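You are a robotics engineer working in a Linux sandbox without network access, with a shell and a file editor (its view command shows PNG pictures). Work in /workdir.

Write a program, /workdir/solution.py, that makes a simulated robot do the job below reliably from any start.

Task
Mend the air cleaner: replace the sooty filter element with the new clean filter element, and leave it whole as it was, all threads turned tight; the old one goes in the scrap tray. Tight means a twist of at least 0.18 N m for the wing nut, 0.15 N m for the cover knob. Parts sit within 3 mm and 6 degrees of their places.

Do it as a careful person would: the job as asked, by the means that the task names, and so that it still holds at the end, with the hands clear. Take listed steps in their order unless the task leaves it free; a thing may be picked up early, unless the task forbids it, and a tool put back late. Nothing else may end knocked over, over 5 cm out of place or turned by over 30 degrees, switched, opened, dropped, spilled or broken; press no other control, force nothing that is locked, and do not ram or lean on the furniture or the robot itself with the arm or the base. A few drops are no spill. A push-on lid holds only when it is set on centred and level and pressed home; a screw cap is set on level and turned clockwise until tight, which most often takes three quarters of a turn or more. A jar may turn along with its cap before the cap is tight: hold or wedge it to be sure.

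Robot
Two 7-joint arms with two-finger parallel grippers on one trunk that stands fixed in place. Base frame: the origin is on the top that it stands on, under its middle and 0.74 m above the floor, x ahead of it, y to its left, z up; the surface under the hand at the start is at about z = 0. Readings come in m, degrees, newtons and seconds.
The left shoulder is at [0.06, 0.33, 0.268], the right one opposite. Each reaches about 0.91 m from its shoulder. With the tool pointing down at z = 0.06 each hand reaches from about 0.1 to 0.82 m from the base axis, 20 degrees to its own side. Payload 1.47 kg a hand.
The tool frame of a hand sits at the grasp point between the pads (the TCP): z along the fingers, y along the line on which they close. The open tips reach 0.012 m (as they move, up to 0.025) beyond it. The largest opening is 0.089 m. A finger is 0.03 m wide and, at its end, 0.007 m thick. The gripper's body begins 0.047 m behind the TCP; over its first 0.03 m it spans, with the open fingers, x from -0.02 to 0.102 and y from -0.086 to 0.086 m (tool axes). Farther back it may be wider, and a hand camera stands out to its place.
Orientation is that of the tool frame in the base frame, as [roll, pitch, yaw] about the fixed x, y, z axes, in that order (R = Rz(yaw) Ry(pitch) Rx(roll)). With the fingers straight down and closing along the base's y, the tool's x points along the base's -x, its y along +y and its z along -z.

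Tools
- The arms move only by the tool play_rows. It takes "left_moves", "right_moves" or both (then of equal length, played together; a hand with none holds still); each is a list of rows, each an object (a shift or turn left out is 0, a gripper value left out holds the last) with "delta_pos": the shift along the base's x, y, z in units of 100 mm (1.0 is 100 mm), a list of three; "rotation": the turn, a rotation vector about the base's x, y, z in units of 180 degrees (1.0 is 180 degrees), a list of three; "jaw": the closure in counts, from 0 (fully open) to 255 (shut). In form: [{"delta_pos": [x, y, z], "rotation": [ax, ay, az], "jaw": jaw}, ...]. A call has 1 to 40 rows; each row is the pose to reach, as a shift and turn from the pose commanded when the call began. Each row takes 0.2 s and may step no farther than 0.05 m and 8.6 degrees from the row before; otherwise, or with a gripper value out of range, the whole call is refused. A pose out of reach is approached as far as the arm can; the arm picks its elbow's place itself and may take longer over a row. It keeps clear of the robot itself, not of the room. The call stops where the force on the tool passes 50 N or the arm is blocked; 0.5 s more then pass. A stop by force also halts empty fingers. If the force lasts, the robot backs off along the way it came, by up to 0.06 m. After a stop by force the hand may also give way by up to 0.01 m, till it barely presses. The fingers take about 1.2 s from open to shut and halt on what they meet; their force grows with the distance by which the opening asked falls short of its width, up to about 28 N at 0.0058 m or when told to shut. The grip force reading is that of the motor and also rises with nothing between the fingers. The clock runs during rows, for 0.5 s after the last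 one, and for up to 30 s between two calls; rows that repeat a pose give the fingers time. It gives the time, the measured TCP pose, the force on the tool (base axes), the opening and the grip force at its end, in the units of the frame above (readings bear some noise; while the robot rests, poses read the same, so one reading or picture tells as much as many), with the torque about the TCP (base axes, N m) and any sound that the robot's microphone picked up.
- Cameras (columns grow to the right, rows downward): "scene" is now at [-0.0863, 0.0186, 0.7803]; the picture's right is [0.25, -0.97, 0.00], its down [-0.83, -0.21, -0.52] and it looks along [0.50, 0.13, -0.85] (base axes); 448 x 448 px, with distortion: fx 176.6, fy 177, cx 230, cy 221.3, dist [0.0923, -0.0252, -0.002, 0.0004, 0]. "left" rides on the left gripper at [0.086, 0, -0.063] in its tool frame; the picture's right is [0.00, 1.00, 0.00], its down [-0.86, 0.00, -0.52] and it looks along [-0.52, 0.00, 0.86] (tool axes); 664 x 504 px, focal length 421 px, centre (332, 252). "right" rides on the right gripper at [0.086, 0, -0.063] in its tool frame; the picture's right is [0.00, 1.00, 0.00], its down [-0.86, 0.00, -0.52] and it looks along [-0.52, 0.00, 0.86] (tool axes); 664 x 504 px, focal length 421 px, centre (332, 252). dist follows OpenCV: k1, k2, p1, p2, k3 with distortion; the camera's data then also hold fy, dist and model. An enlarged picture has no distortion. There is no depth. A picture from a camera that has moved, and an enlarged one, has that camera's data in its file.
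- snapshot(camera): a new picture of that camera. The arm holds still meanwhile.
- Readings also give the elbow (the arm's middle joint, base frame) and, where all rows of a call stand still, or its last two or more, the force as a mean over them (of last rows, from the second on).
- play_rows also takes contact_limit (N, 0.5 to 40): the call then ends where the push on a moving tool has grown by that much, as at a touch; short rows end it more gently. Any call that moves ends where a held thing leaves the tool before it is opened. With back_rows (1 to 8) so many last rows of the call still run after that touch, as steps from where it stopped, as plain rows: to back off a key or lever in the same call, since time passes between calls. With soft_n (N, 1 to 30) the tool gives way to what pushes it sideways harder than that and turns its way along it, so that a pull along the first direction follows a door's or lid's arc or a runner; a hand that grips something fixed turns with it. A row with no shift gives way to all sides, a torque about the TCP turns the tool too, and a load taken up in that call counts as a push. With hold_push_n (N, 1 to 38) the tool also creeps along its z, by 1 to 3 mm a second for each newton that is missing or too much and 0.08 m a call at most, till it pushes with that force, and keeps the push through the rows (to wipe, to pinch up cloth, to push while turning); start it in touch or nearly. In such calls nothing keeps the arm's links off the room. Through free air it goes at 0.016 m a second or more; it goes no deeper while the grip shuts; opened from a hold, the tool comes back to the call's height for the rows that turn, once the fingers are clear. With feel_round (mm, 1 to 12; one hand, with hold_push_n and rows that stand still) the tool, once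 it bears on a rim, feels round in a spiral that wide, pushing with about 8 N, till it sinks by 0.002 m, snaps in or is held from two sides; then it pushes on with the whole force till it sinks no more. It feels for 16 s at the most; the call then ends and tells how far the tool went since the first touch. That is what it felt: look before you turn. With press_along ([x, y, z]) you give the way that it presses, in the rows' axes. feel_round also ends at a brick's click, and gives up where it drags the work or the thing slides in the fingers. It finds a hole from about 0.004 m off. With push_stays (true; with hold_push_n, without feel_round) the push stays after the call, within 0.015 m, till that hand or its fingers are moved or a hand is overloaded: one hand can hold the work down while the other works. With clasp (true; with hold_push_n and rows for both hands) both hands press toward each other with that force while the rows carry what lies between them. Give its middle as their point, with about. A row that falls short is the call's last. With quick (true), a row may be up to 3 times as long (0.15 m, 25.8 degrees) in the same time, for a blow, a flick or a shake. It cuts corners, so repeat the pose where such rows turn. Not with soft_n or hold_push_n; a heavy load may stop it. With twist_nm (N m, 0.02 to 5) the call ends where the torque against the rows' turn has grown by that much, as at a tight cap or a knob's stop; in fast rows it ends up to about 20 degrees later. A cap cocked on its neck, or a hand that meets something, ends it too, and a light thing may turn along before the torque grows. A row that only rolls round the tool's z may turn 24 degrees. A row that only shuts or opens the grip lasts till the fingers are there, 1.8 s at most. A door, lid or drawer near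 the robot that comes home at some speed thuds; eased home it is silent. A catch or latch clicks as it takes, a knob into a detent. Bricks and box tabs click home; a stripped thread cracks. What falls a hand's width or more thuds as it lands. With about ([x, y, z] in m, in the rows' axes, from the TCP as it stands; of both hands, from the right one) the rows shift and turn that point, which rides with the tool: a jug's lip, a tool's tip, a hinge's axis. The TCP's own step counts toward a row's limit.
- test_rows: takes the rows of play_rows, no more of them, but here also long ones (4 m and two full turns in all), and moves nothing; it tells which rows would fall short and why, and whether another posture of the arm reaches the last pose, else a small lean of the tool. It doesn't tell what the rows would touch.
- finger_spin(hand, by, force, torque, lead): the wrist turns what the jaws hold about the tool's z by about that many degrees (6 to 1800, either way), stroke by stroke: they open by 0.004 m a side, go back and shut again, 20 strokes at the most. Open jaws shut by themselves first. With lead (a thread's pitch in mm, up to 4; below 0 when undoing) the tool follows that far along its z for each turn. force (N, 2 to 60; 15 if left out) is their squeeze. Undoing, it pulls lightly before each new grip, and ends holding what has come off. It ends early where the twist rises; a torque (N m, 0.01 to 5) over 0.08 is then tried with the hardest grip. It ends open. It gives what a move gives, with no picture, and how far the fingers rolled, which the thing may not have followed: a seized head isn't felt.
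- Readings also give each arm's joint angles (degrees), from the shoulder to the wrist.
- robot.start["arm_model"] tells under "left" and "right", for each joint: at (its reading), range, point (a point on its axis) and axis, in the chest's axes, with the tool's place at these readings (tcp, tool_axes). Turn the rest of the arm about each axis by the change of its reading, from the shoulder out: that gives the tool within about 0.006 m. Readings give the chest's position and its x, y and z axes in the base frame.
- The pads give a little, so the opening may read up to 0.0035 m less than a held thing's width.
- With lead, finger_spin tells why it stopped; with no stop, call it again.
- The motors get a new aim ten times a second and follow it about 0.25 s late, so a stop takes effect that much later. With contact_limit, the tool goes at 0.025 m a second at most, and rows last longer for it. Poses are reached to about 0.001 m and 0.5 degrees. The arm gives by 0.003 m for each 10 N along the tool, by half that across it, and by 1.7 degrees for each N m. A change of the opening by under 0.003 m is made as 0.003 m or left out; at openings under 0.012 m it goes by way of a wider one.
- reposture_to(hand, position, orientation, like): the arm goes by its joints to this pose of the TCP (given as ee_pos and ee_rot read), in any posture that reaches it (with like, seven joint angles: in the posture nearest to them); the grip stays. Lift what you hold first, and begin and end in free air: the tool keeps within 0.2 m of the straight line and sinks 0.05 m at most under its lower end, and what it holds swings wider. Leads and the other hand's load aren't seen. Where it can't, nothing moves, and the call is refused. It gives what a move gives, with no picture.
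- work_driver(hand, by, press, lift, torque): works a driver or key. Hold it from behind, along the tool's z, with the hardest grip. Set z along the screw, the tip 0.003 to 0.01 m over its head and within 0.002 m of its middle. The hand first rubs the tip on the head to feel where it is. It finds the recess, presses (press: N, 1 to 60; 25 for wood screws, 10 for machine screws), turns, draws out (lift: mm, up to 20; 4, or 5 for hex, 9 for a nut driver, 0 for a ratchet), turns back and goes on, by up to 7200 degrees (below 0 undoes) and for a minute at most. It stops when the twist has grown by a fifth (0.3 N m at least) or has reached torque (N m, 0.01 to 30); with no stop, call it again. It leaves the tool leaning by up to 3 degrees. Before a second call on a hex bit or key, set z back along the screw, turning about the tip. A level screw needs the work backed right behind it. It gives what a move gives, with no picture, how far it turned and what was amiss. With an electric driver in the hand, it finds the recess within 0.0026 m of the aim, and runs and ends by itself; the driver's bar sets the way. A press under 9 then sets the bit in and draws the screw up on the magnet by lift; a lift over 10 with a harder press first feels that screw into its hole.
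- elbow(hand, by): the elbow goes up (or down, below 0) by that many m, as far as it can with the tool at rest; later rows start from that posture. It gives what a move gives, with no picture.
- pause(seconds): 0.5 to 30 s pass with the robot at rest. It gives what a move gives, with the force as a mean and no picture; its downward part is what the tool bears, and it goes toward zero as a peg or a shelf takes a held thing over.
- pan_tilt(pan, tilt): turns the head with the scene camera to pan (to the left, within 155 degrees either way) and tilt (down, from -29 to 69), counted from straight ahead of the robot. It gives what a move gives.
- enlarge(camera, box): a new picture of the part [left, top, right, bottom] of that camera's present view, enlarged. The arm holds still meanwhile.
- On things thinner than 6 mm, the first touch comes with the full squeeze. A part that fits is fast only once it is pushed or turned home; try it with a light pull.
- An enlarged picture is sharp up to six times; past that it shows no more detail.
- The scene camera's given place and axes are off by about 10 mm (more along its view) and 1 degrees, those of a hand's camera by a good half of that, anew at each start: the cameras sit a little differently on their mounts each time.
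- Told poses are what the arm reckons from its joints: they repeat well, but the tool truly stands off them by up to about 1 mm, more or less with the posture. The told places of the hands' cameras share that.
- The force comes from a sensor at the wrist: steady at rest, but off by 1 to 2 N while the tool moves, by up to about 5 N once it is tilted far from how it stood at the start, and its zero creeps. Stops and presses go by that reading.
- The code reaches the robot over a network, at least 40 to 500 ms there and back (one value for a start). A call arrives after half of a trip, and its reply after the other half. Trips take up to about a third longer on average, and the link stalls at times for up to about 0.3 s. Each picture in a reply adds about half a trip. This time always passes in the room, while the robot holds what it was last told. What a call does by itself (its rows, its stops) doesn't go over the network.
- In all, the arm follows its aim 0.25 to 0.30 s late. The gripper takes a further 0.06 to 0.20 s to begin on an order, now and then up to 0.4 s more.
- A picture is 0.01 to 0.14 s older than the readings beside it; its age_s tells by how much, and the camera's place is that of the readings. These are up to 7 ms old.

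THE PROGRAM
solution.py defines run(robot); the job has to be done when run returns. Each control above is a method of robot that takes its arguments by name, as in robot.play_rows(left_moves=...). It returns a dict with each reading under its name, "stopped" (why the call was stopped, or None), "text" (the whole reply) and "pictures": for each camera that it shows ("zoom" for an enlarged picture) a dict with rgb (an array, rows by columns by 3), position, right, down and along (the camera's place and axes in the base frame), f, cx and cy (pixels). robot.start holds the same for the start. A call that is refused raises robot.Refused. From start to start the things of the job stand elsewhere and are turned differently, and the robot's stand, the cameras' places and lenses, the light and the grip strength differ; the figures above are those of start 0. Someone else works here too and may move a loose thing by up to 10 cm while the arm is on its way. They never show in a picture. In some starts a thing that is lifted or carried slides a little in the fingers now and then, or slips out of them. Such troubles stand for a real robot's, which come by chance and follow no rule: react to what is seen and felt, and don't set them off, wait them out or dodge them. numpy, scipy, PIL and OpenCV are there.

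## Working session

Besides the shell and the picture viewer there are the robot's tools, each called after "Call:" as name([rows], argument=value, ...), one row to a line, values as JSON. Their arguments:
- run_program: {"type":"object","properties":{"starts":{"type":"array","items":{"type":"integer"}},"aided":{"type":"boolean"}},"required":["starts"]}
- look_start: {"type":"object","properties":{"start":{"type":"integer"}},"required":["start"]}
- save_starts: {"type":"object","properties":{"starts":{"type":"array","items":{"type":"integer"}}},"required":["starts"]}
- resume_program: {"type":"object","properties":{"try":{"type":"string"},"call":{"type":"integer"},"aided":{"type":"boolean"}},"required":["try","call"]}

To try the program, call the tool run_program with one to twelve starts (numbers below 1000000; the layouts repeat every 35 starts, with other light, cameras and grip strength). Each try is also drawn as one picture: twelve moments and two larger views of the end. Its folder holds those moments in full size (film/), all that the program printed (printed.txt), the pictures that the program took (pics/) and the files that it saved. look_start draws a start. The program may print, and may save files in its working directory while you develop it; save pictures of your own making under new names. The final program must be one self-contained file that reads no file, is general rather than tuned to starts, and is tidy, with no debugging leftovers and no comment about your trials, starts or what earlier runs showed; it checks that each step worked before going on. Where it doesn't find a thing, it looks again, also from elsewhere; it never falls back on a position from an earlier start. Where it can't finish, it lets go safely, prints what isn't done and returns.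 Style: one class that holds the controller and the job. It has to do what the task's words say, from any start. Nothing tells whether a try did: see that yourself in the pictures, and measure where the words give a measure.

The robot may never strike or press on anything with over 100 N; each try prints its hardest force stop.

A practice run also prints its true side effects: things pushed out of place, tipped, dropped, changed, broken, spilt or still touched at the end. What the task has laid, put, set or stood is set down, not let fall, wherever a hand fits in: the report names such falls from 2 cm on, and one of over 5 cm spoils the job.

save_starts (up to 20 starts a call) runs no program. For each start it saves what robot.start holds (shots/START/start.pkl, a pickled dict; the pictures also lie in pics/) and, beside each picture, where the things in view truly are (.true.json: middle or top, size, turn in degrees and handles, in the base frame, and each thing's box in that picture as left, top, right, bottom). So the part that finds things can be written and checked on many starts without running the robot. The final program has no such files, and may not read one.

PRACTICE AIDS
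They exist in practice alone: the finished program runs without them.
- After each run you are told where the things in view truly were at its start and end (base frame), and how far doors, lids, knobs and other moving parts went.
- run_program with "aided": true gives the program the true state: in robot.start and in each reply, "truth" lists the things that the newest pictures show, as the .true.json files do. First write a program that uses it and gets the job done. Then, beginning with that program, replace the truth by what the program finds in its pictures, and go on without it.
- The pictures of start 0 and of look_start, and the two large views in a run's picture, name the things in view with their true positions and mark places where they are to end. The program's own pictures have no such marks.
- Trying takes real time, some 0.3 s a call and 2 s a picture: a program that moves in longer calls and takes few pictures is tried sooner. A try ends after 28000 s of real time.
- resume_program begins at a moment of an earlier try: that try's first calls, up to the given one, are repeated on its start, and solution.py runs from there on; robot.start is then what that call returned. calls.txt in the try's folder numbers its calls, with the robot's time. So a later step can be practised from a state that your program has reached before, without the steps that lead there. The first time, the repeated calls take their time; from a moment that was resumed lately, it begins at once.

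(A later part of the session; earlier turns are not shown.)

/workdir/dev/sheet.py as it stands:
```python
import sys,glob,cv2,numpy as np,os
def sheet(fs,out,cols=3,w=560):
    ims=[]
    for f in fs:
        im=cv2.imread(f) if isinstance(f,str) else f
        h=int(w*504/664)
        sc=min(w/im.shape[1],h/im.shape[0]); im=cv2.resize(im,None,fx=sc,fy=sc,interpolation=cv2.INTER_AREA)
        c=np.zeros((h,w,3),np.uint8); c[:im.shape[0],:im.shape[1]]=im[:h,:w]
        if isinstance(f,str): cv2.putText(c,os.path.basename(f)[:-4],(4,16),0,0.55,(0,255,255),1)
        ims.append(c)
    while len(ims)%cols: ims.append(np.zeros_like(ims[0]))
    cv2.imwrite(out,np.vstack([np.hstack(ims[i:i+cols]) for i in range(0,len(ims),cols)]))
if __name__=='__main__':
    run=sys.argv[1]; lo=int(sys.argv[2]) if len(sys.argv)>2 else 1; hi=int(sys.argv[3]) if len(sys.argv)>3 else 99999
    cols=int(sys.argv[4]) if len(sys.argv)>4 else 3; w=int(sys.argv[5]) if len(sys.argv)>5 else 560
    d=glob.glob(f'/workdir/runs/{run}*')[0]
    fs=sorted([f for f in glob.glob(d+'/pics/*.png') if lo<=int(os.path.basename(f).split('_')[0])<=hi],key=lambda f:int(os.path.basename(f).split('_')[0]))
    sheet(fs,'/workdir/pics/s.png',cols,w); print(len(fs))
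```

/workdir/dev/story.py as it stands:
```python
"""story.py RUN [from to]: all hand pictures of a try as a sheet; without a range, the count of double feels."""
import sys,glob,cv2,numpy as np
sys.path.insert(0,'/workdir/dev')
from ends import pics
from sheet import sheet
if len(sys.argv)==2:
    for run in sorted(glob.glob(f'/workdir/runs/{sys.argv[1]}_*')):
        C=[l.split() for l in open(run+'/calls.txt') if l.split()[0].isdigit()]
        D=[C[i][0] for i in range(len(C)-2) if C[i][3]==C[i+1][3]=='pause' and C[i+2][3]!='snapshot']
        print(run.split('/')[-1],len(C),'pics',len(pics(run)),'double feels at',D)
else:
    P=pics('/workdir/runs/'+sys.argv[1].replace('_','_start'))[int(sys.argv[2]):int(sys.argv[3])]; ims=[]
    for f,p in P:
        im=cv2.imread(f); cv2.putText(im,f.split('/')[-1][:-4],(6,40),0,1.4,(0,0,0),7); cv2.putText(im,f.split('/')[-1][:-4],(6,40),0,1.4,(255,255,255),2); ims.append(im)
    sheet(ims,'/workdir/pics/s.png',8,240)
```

View /workdir/pics/s1030.png

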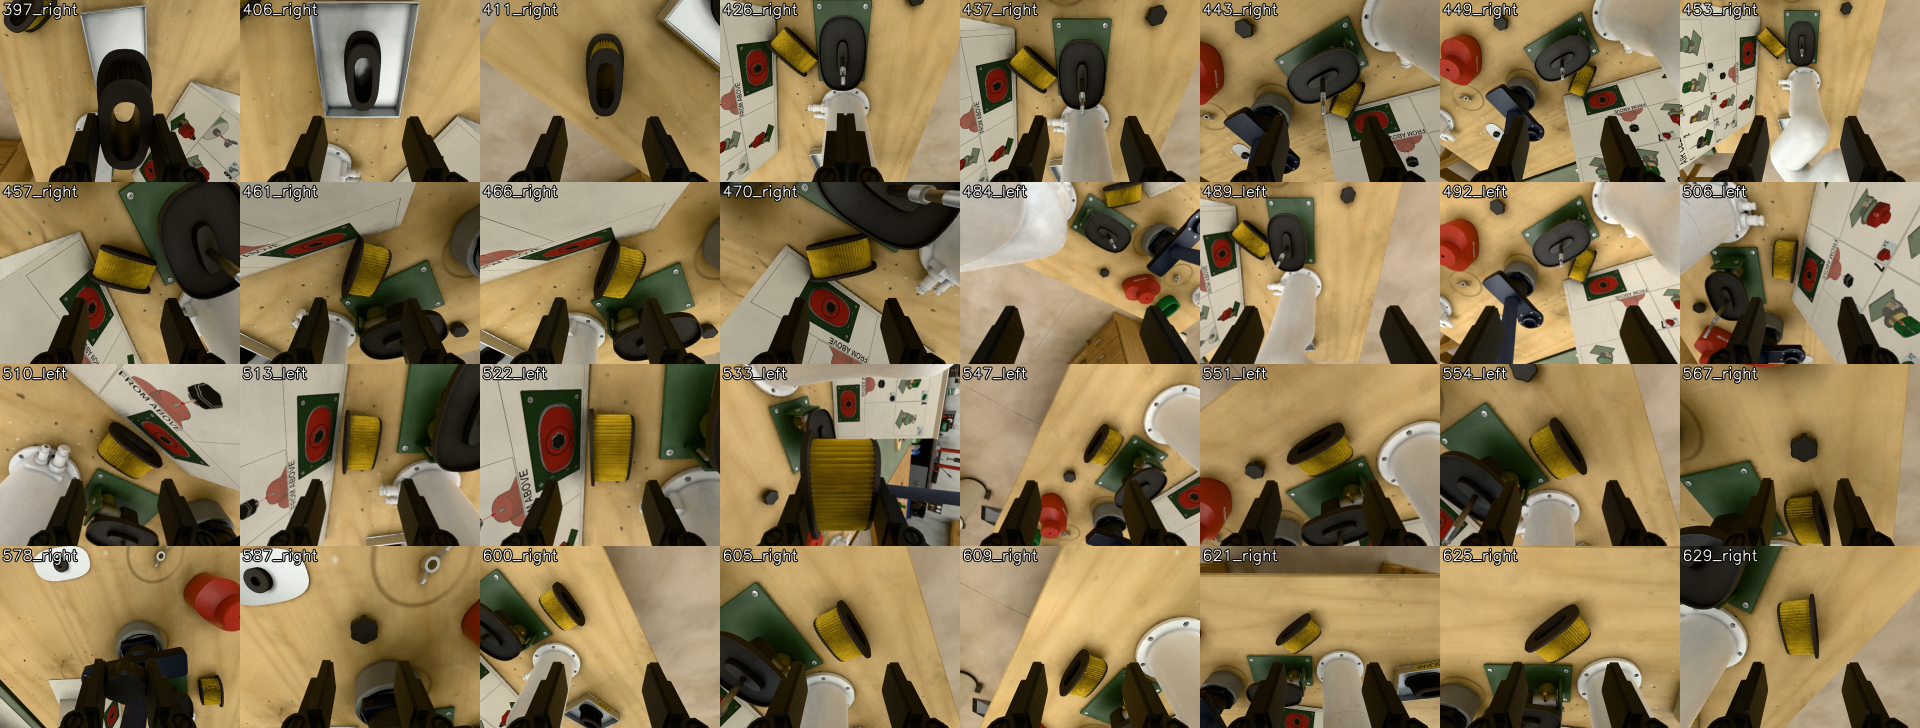

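View /workdir/pics/s1032.png

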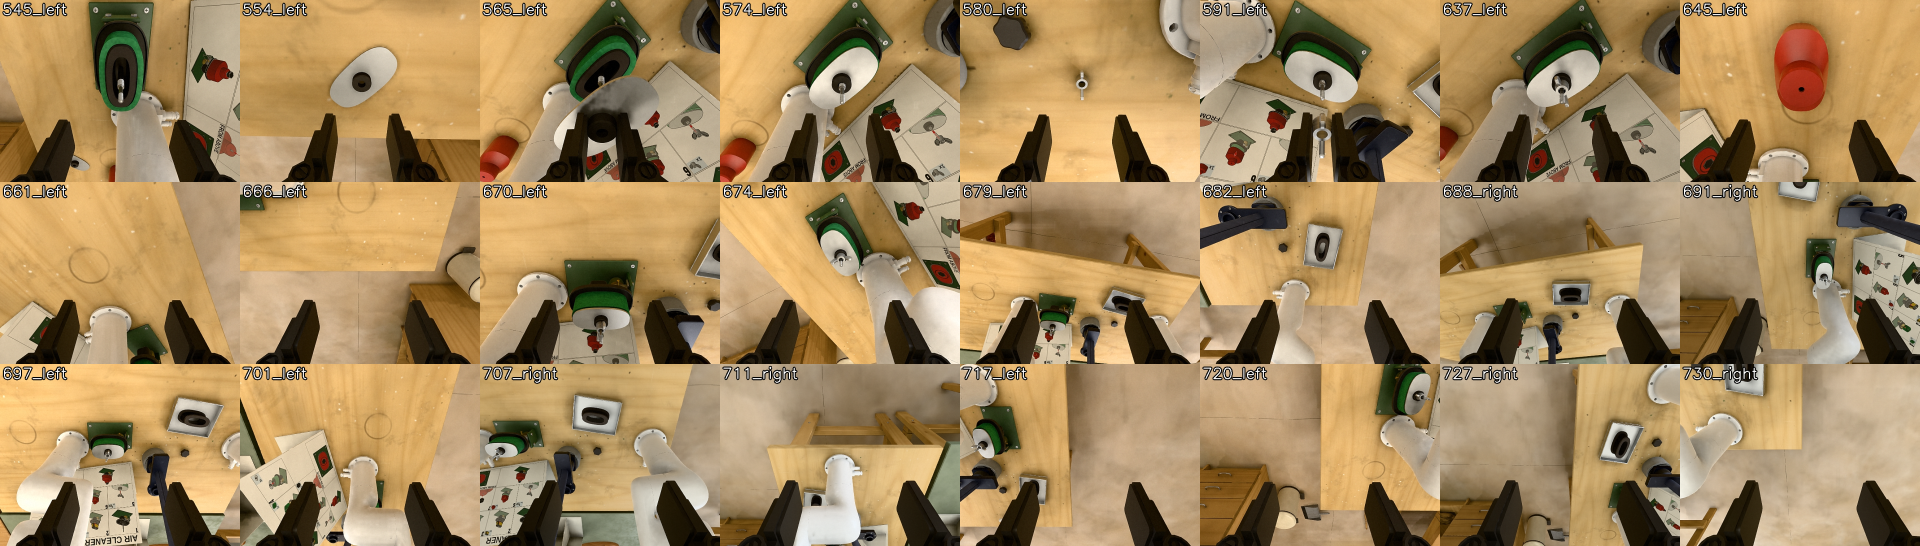

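```bash
cd /workdir; python3 dev/ends.py 047_1033,.05,-.17,.032,-.567 047_1035,.1,.18,.172,-.072 047_1036,.05,-.17,.207,-.403 047_1037,.4,.18,.3,-.217 047_1038,.1,-.17,.203,-.574 047_1039,.15,-.03,.228,.249 047_1040,.05,-.17,.072,-.523 047_1041,.35,.13,.443,-.181 047_1042,.4,.08,.252,-.307; cp pics/s.png pics/e.png; python3 dev/story.py 047_1041 31 79; cp pics/s.png pics/s1041.png; python3 dev/story.py 047_1034 48 80; cp pics/s.png pics/s1034.png; python3 dev/story.py 047_1035 32 72; cp pics/s.png pics/s1035.png
```

```text
(no output)
```

View /workdir/pics/e.png

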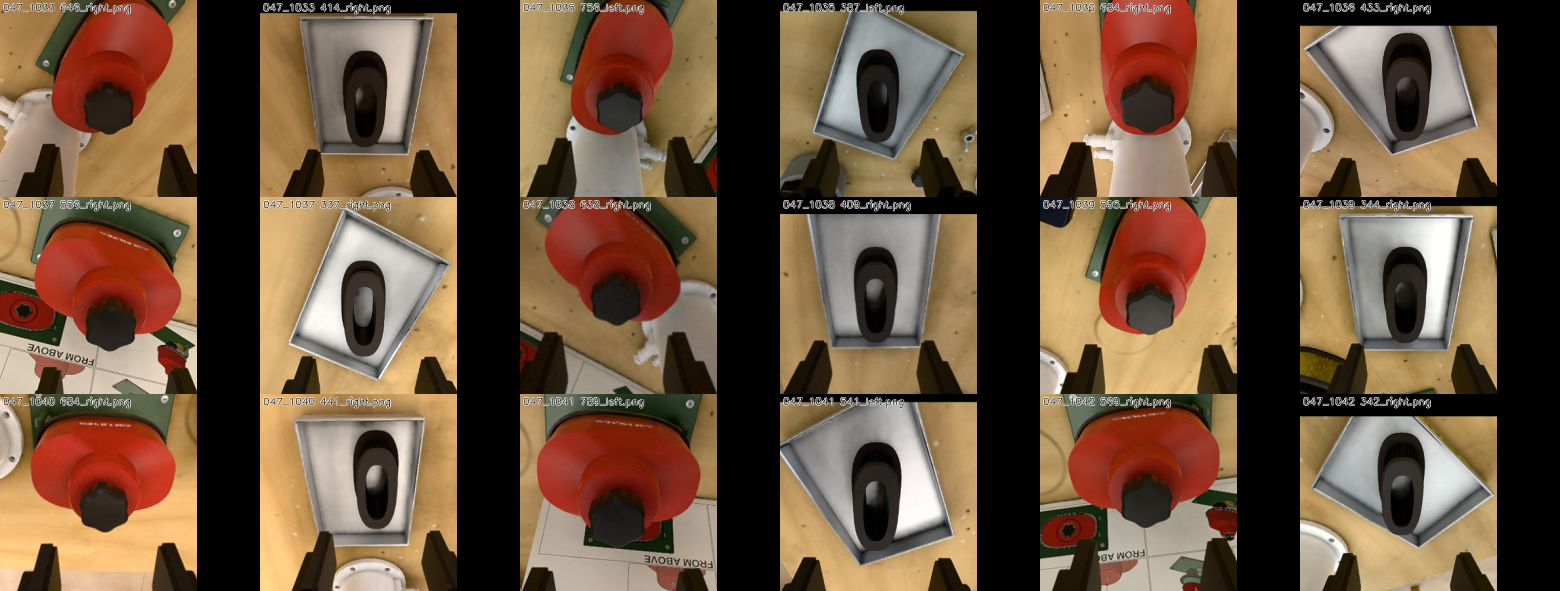

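View /workdir/pics/s1041.png

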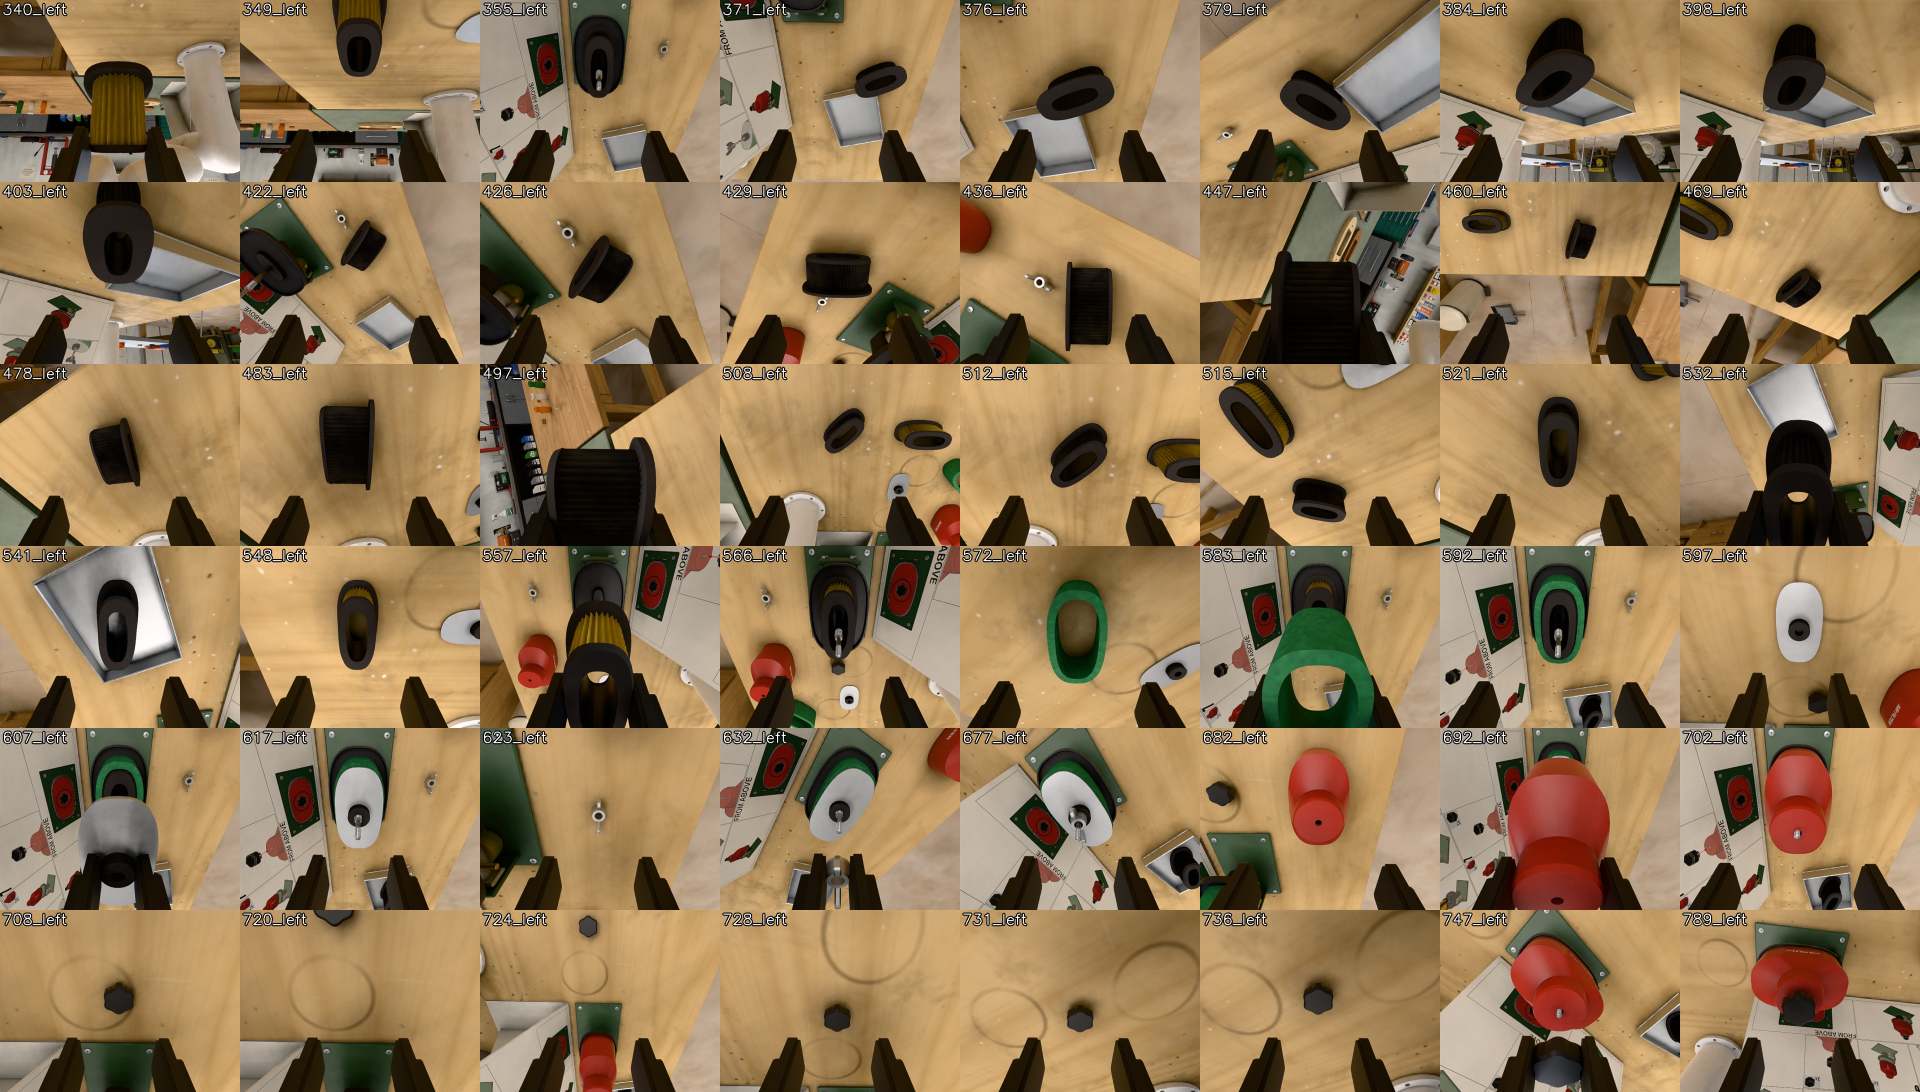

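View /workdir/pics/s1034.png

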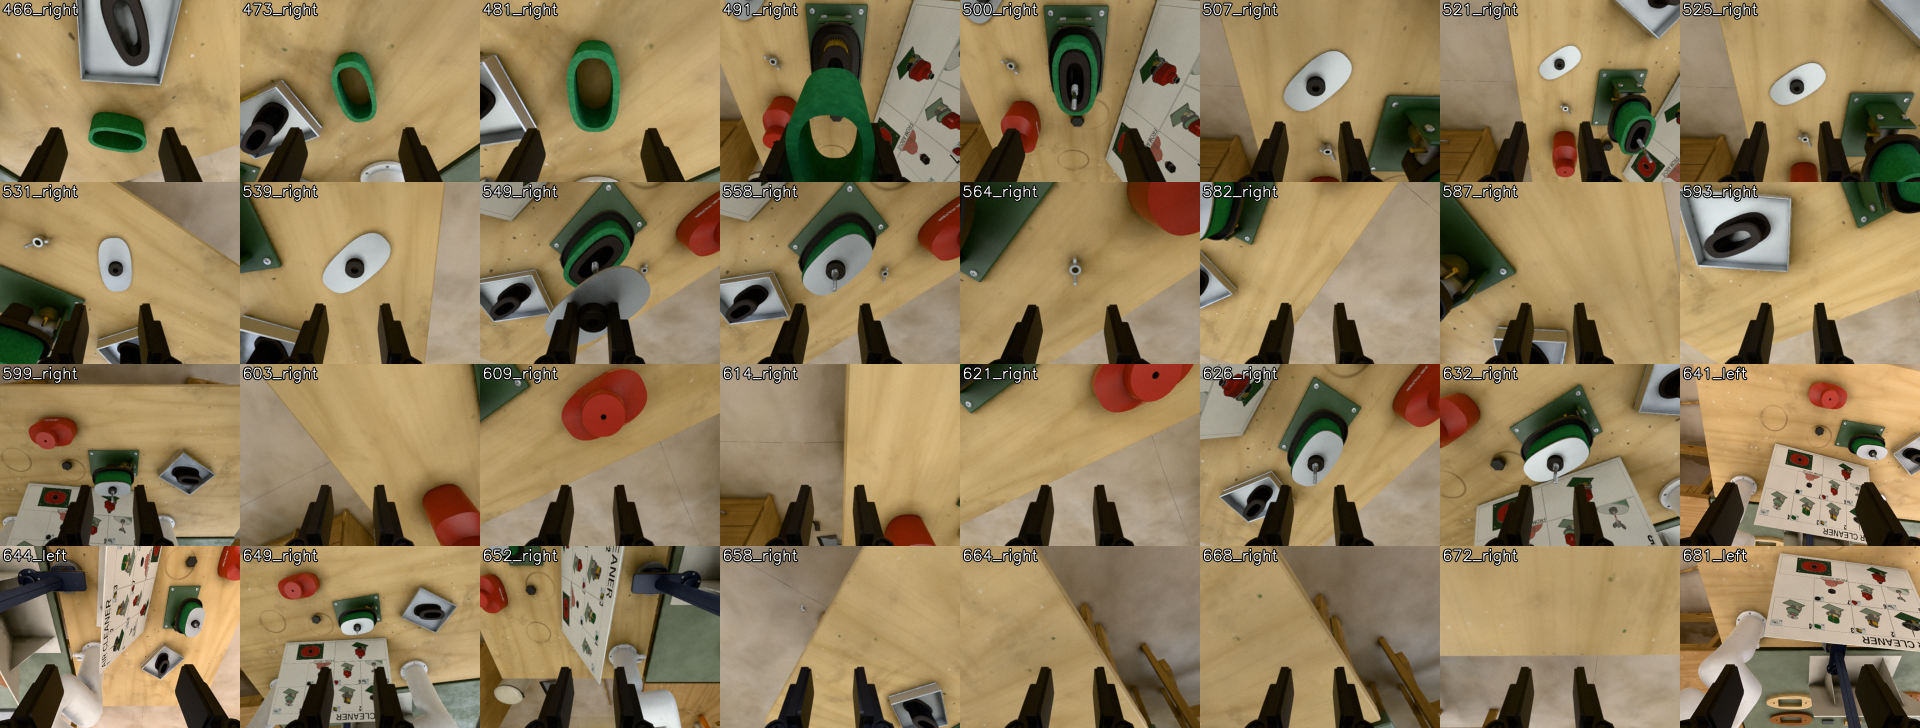

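View /workdir/pics/s1035.png

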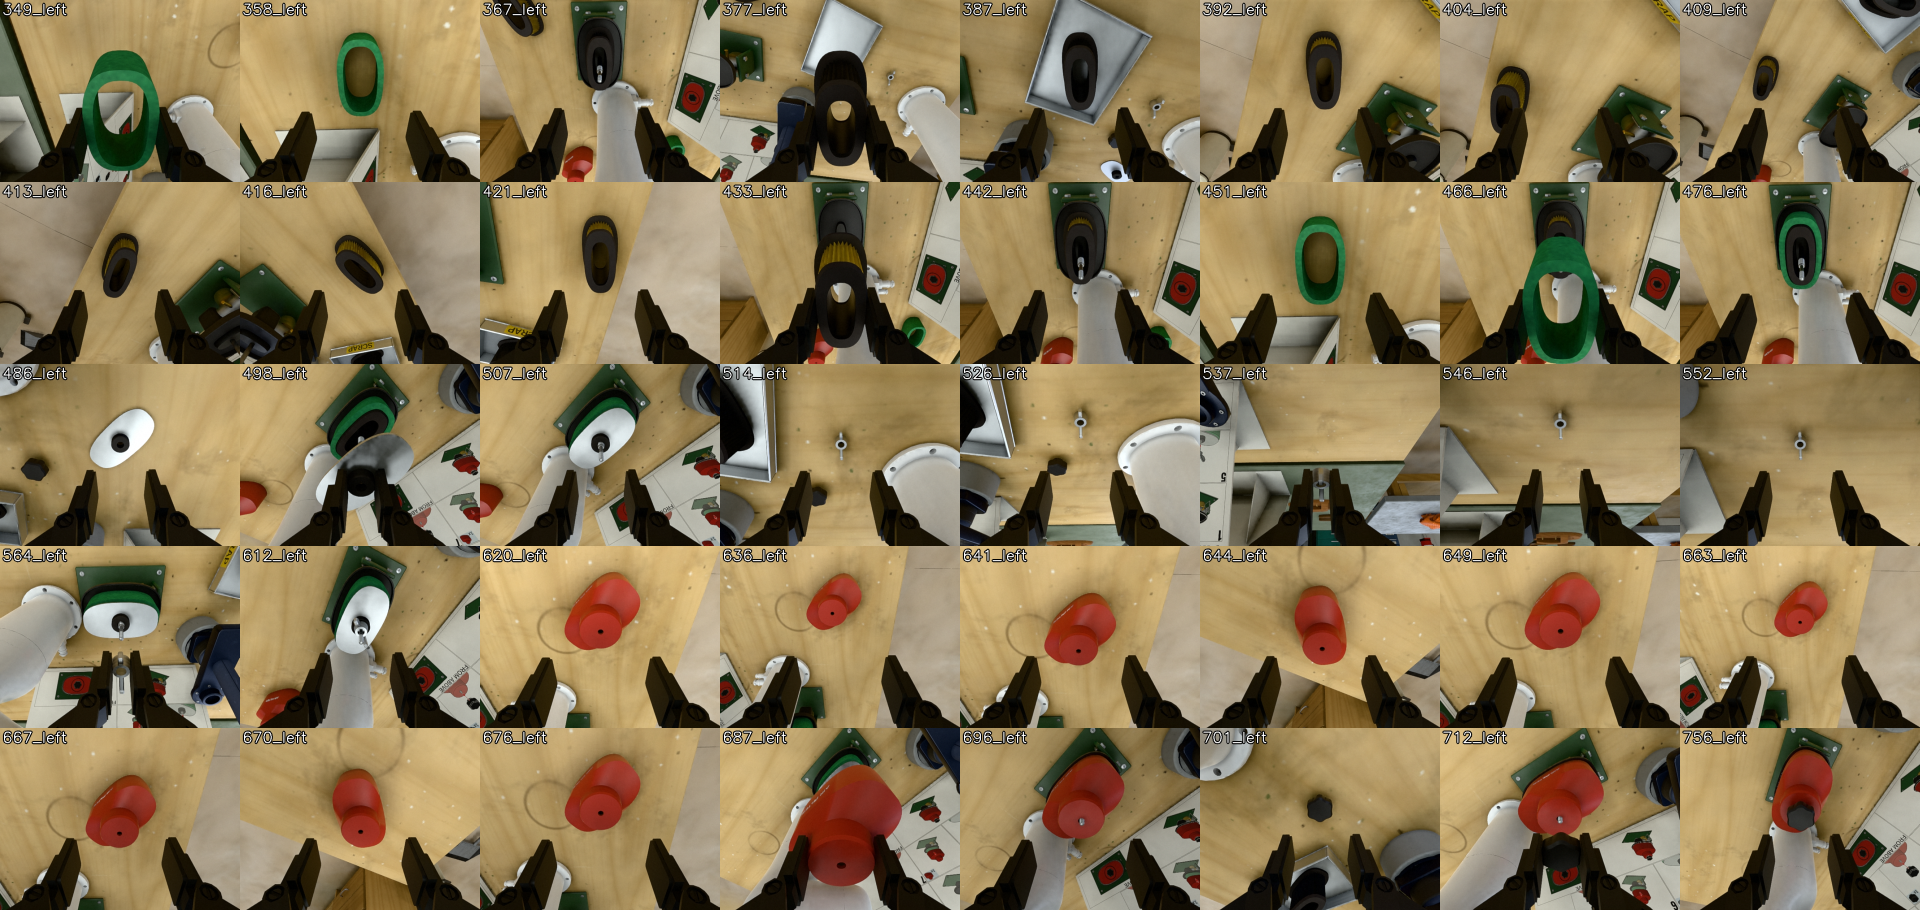

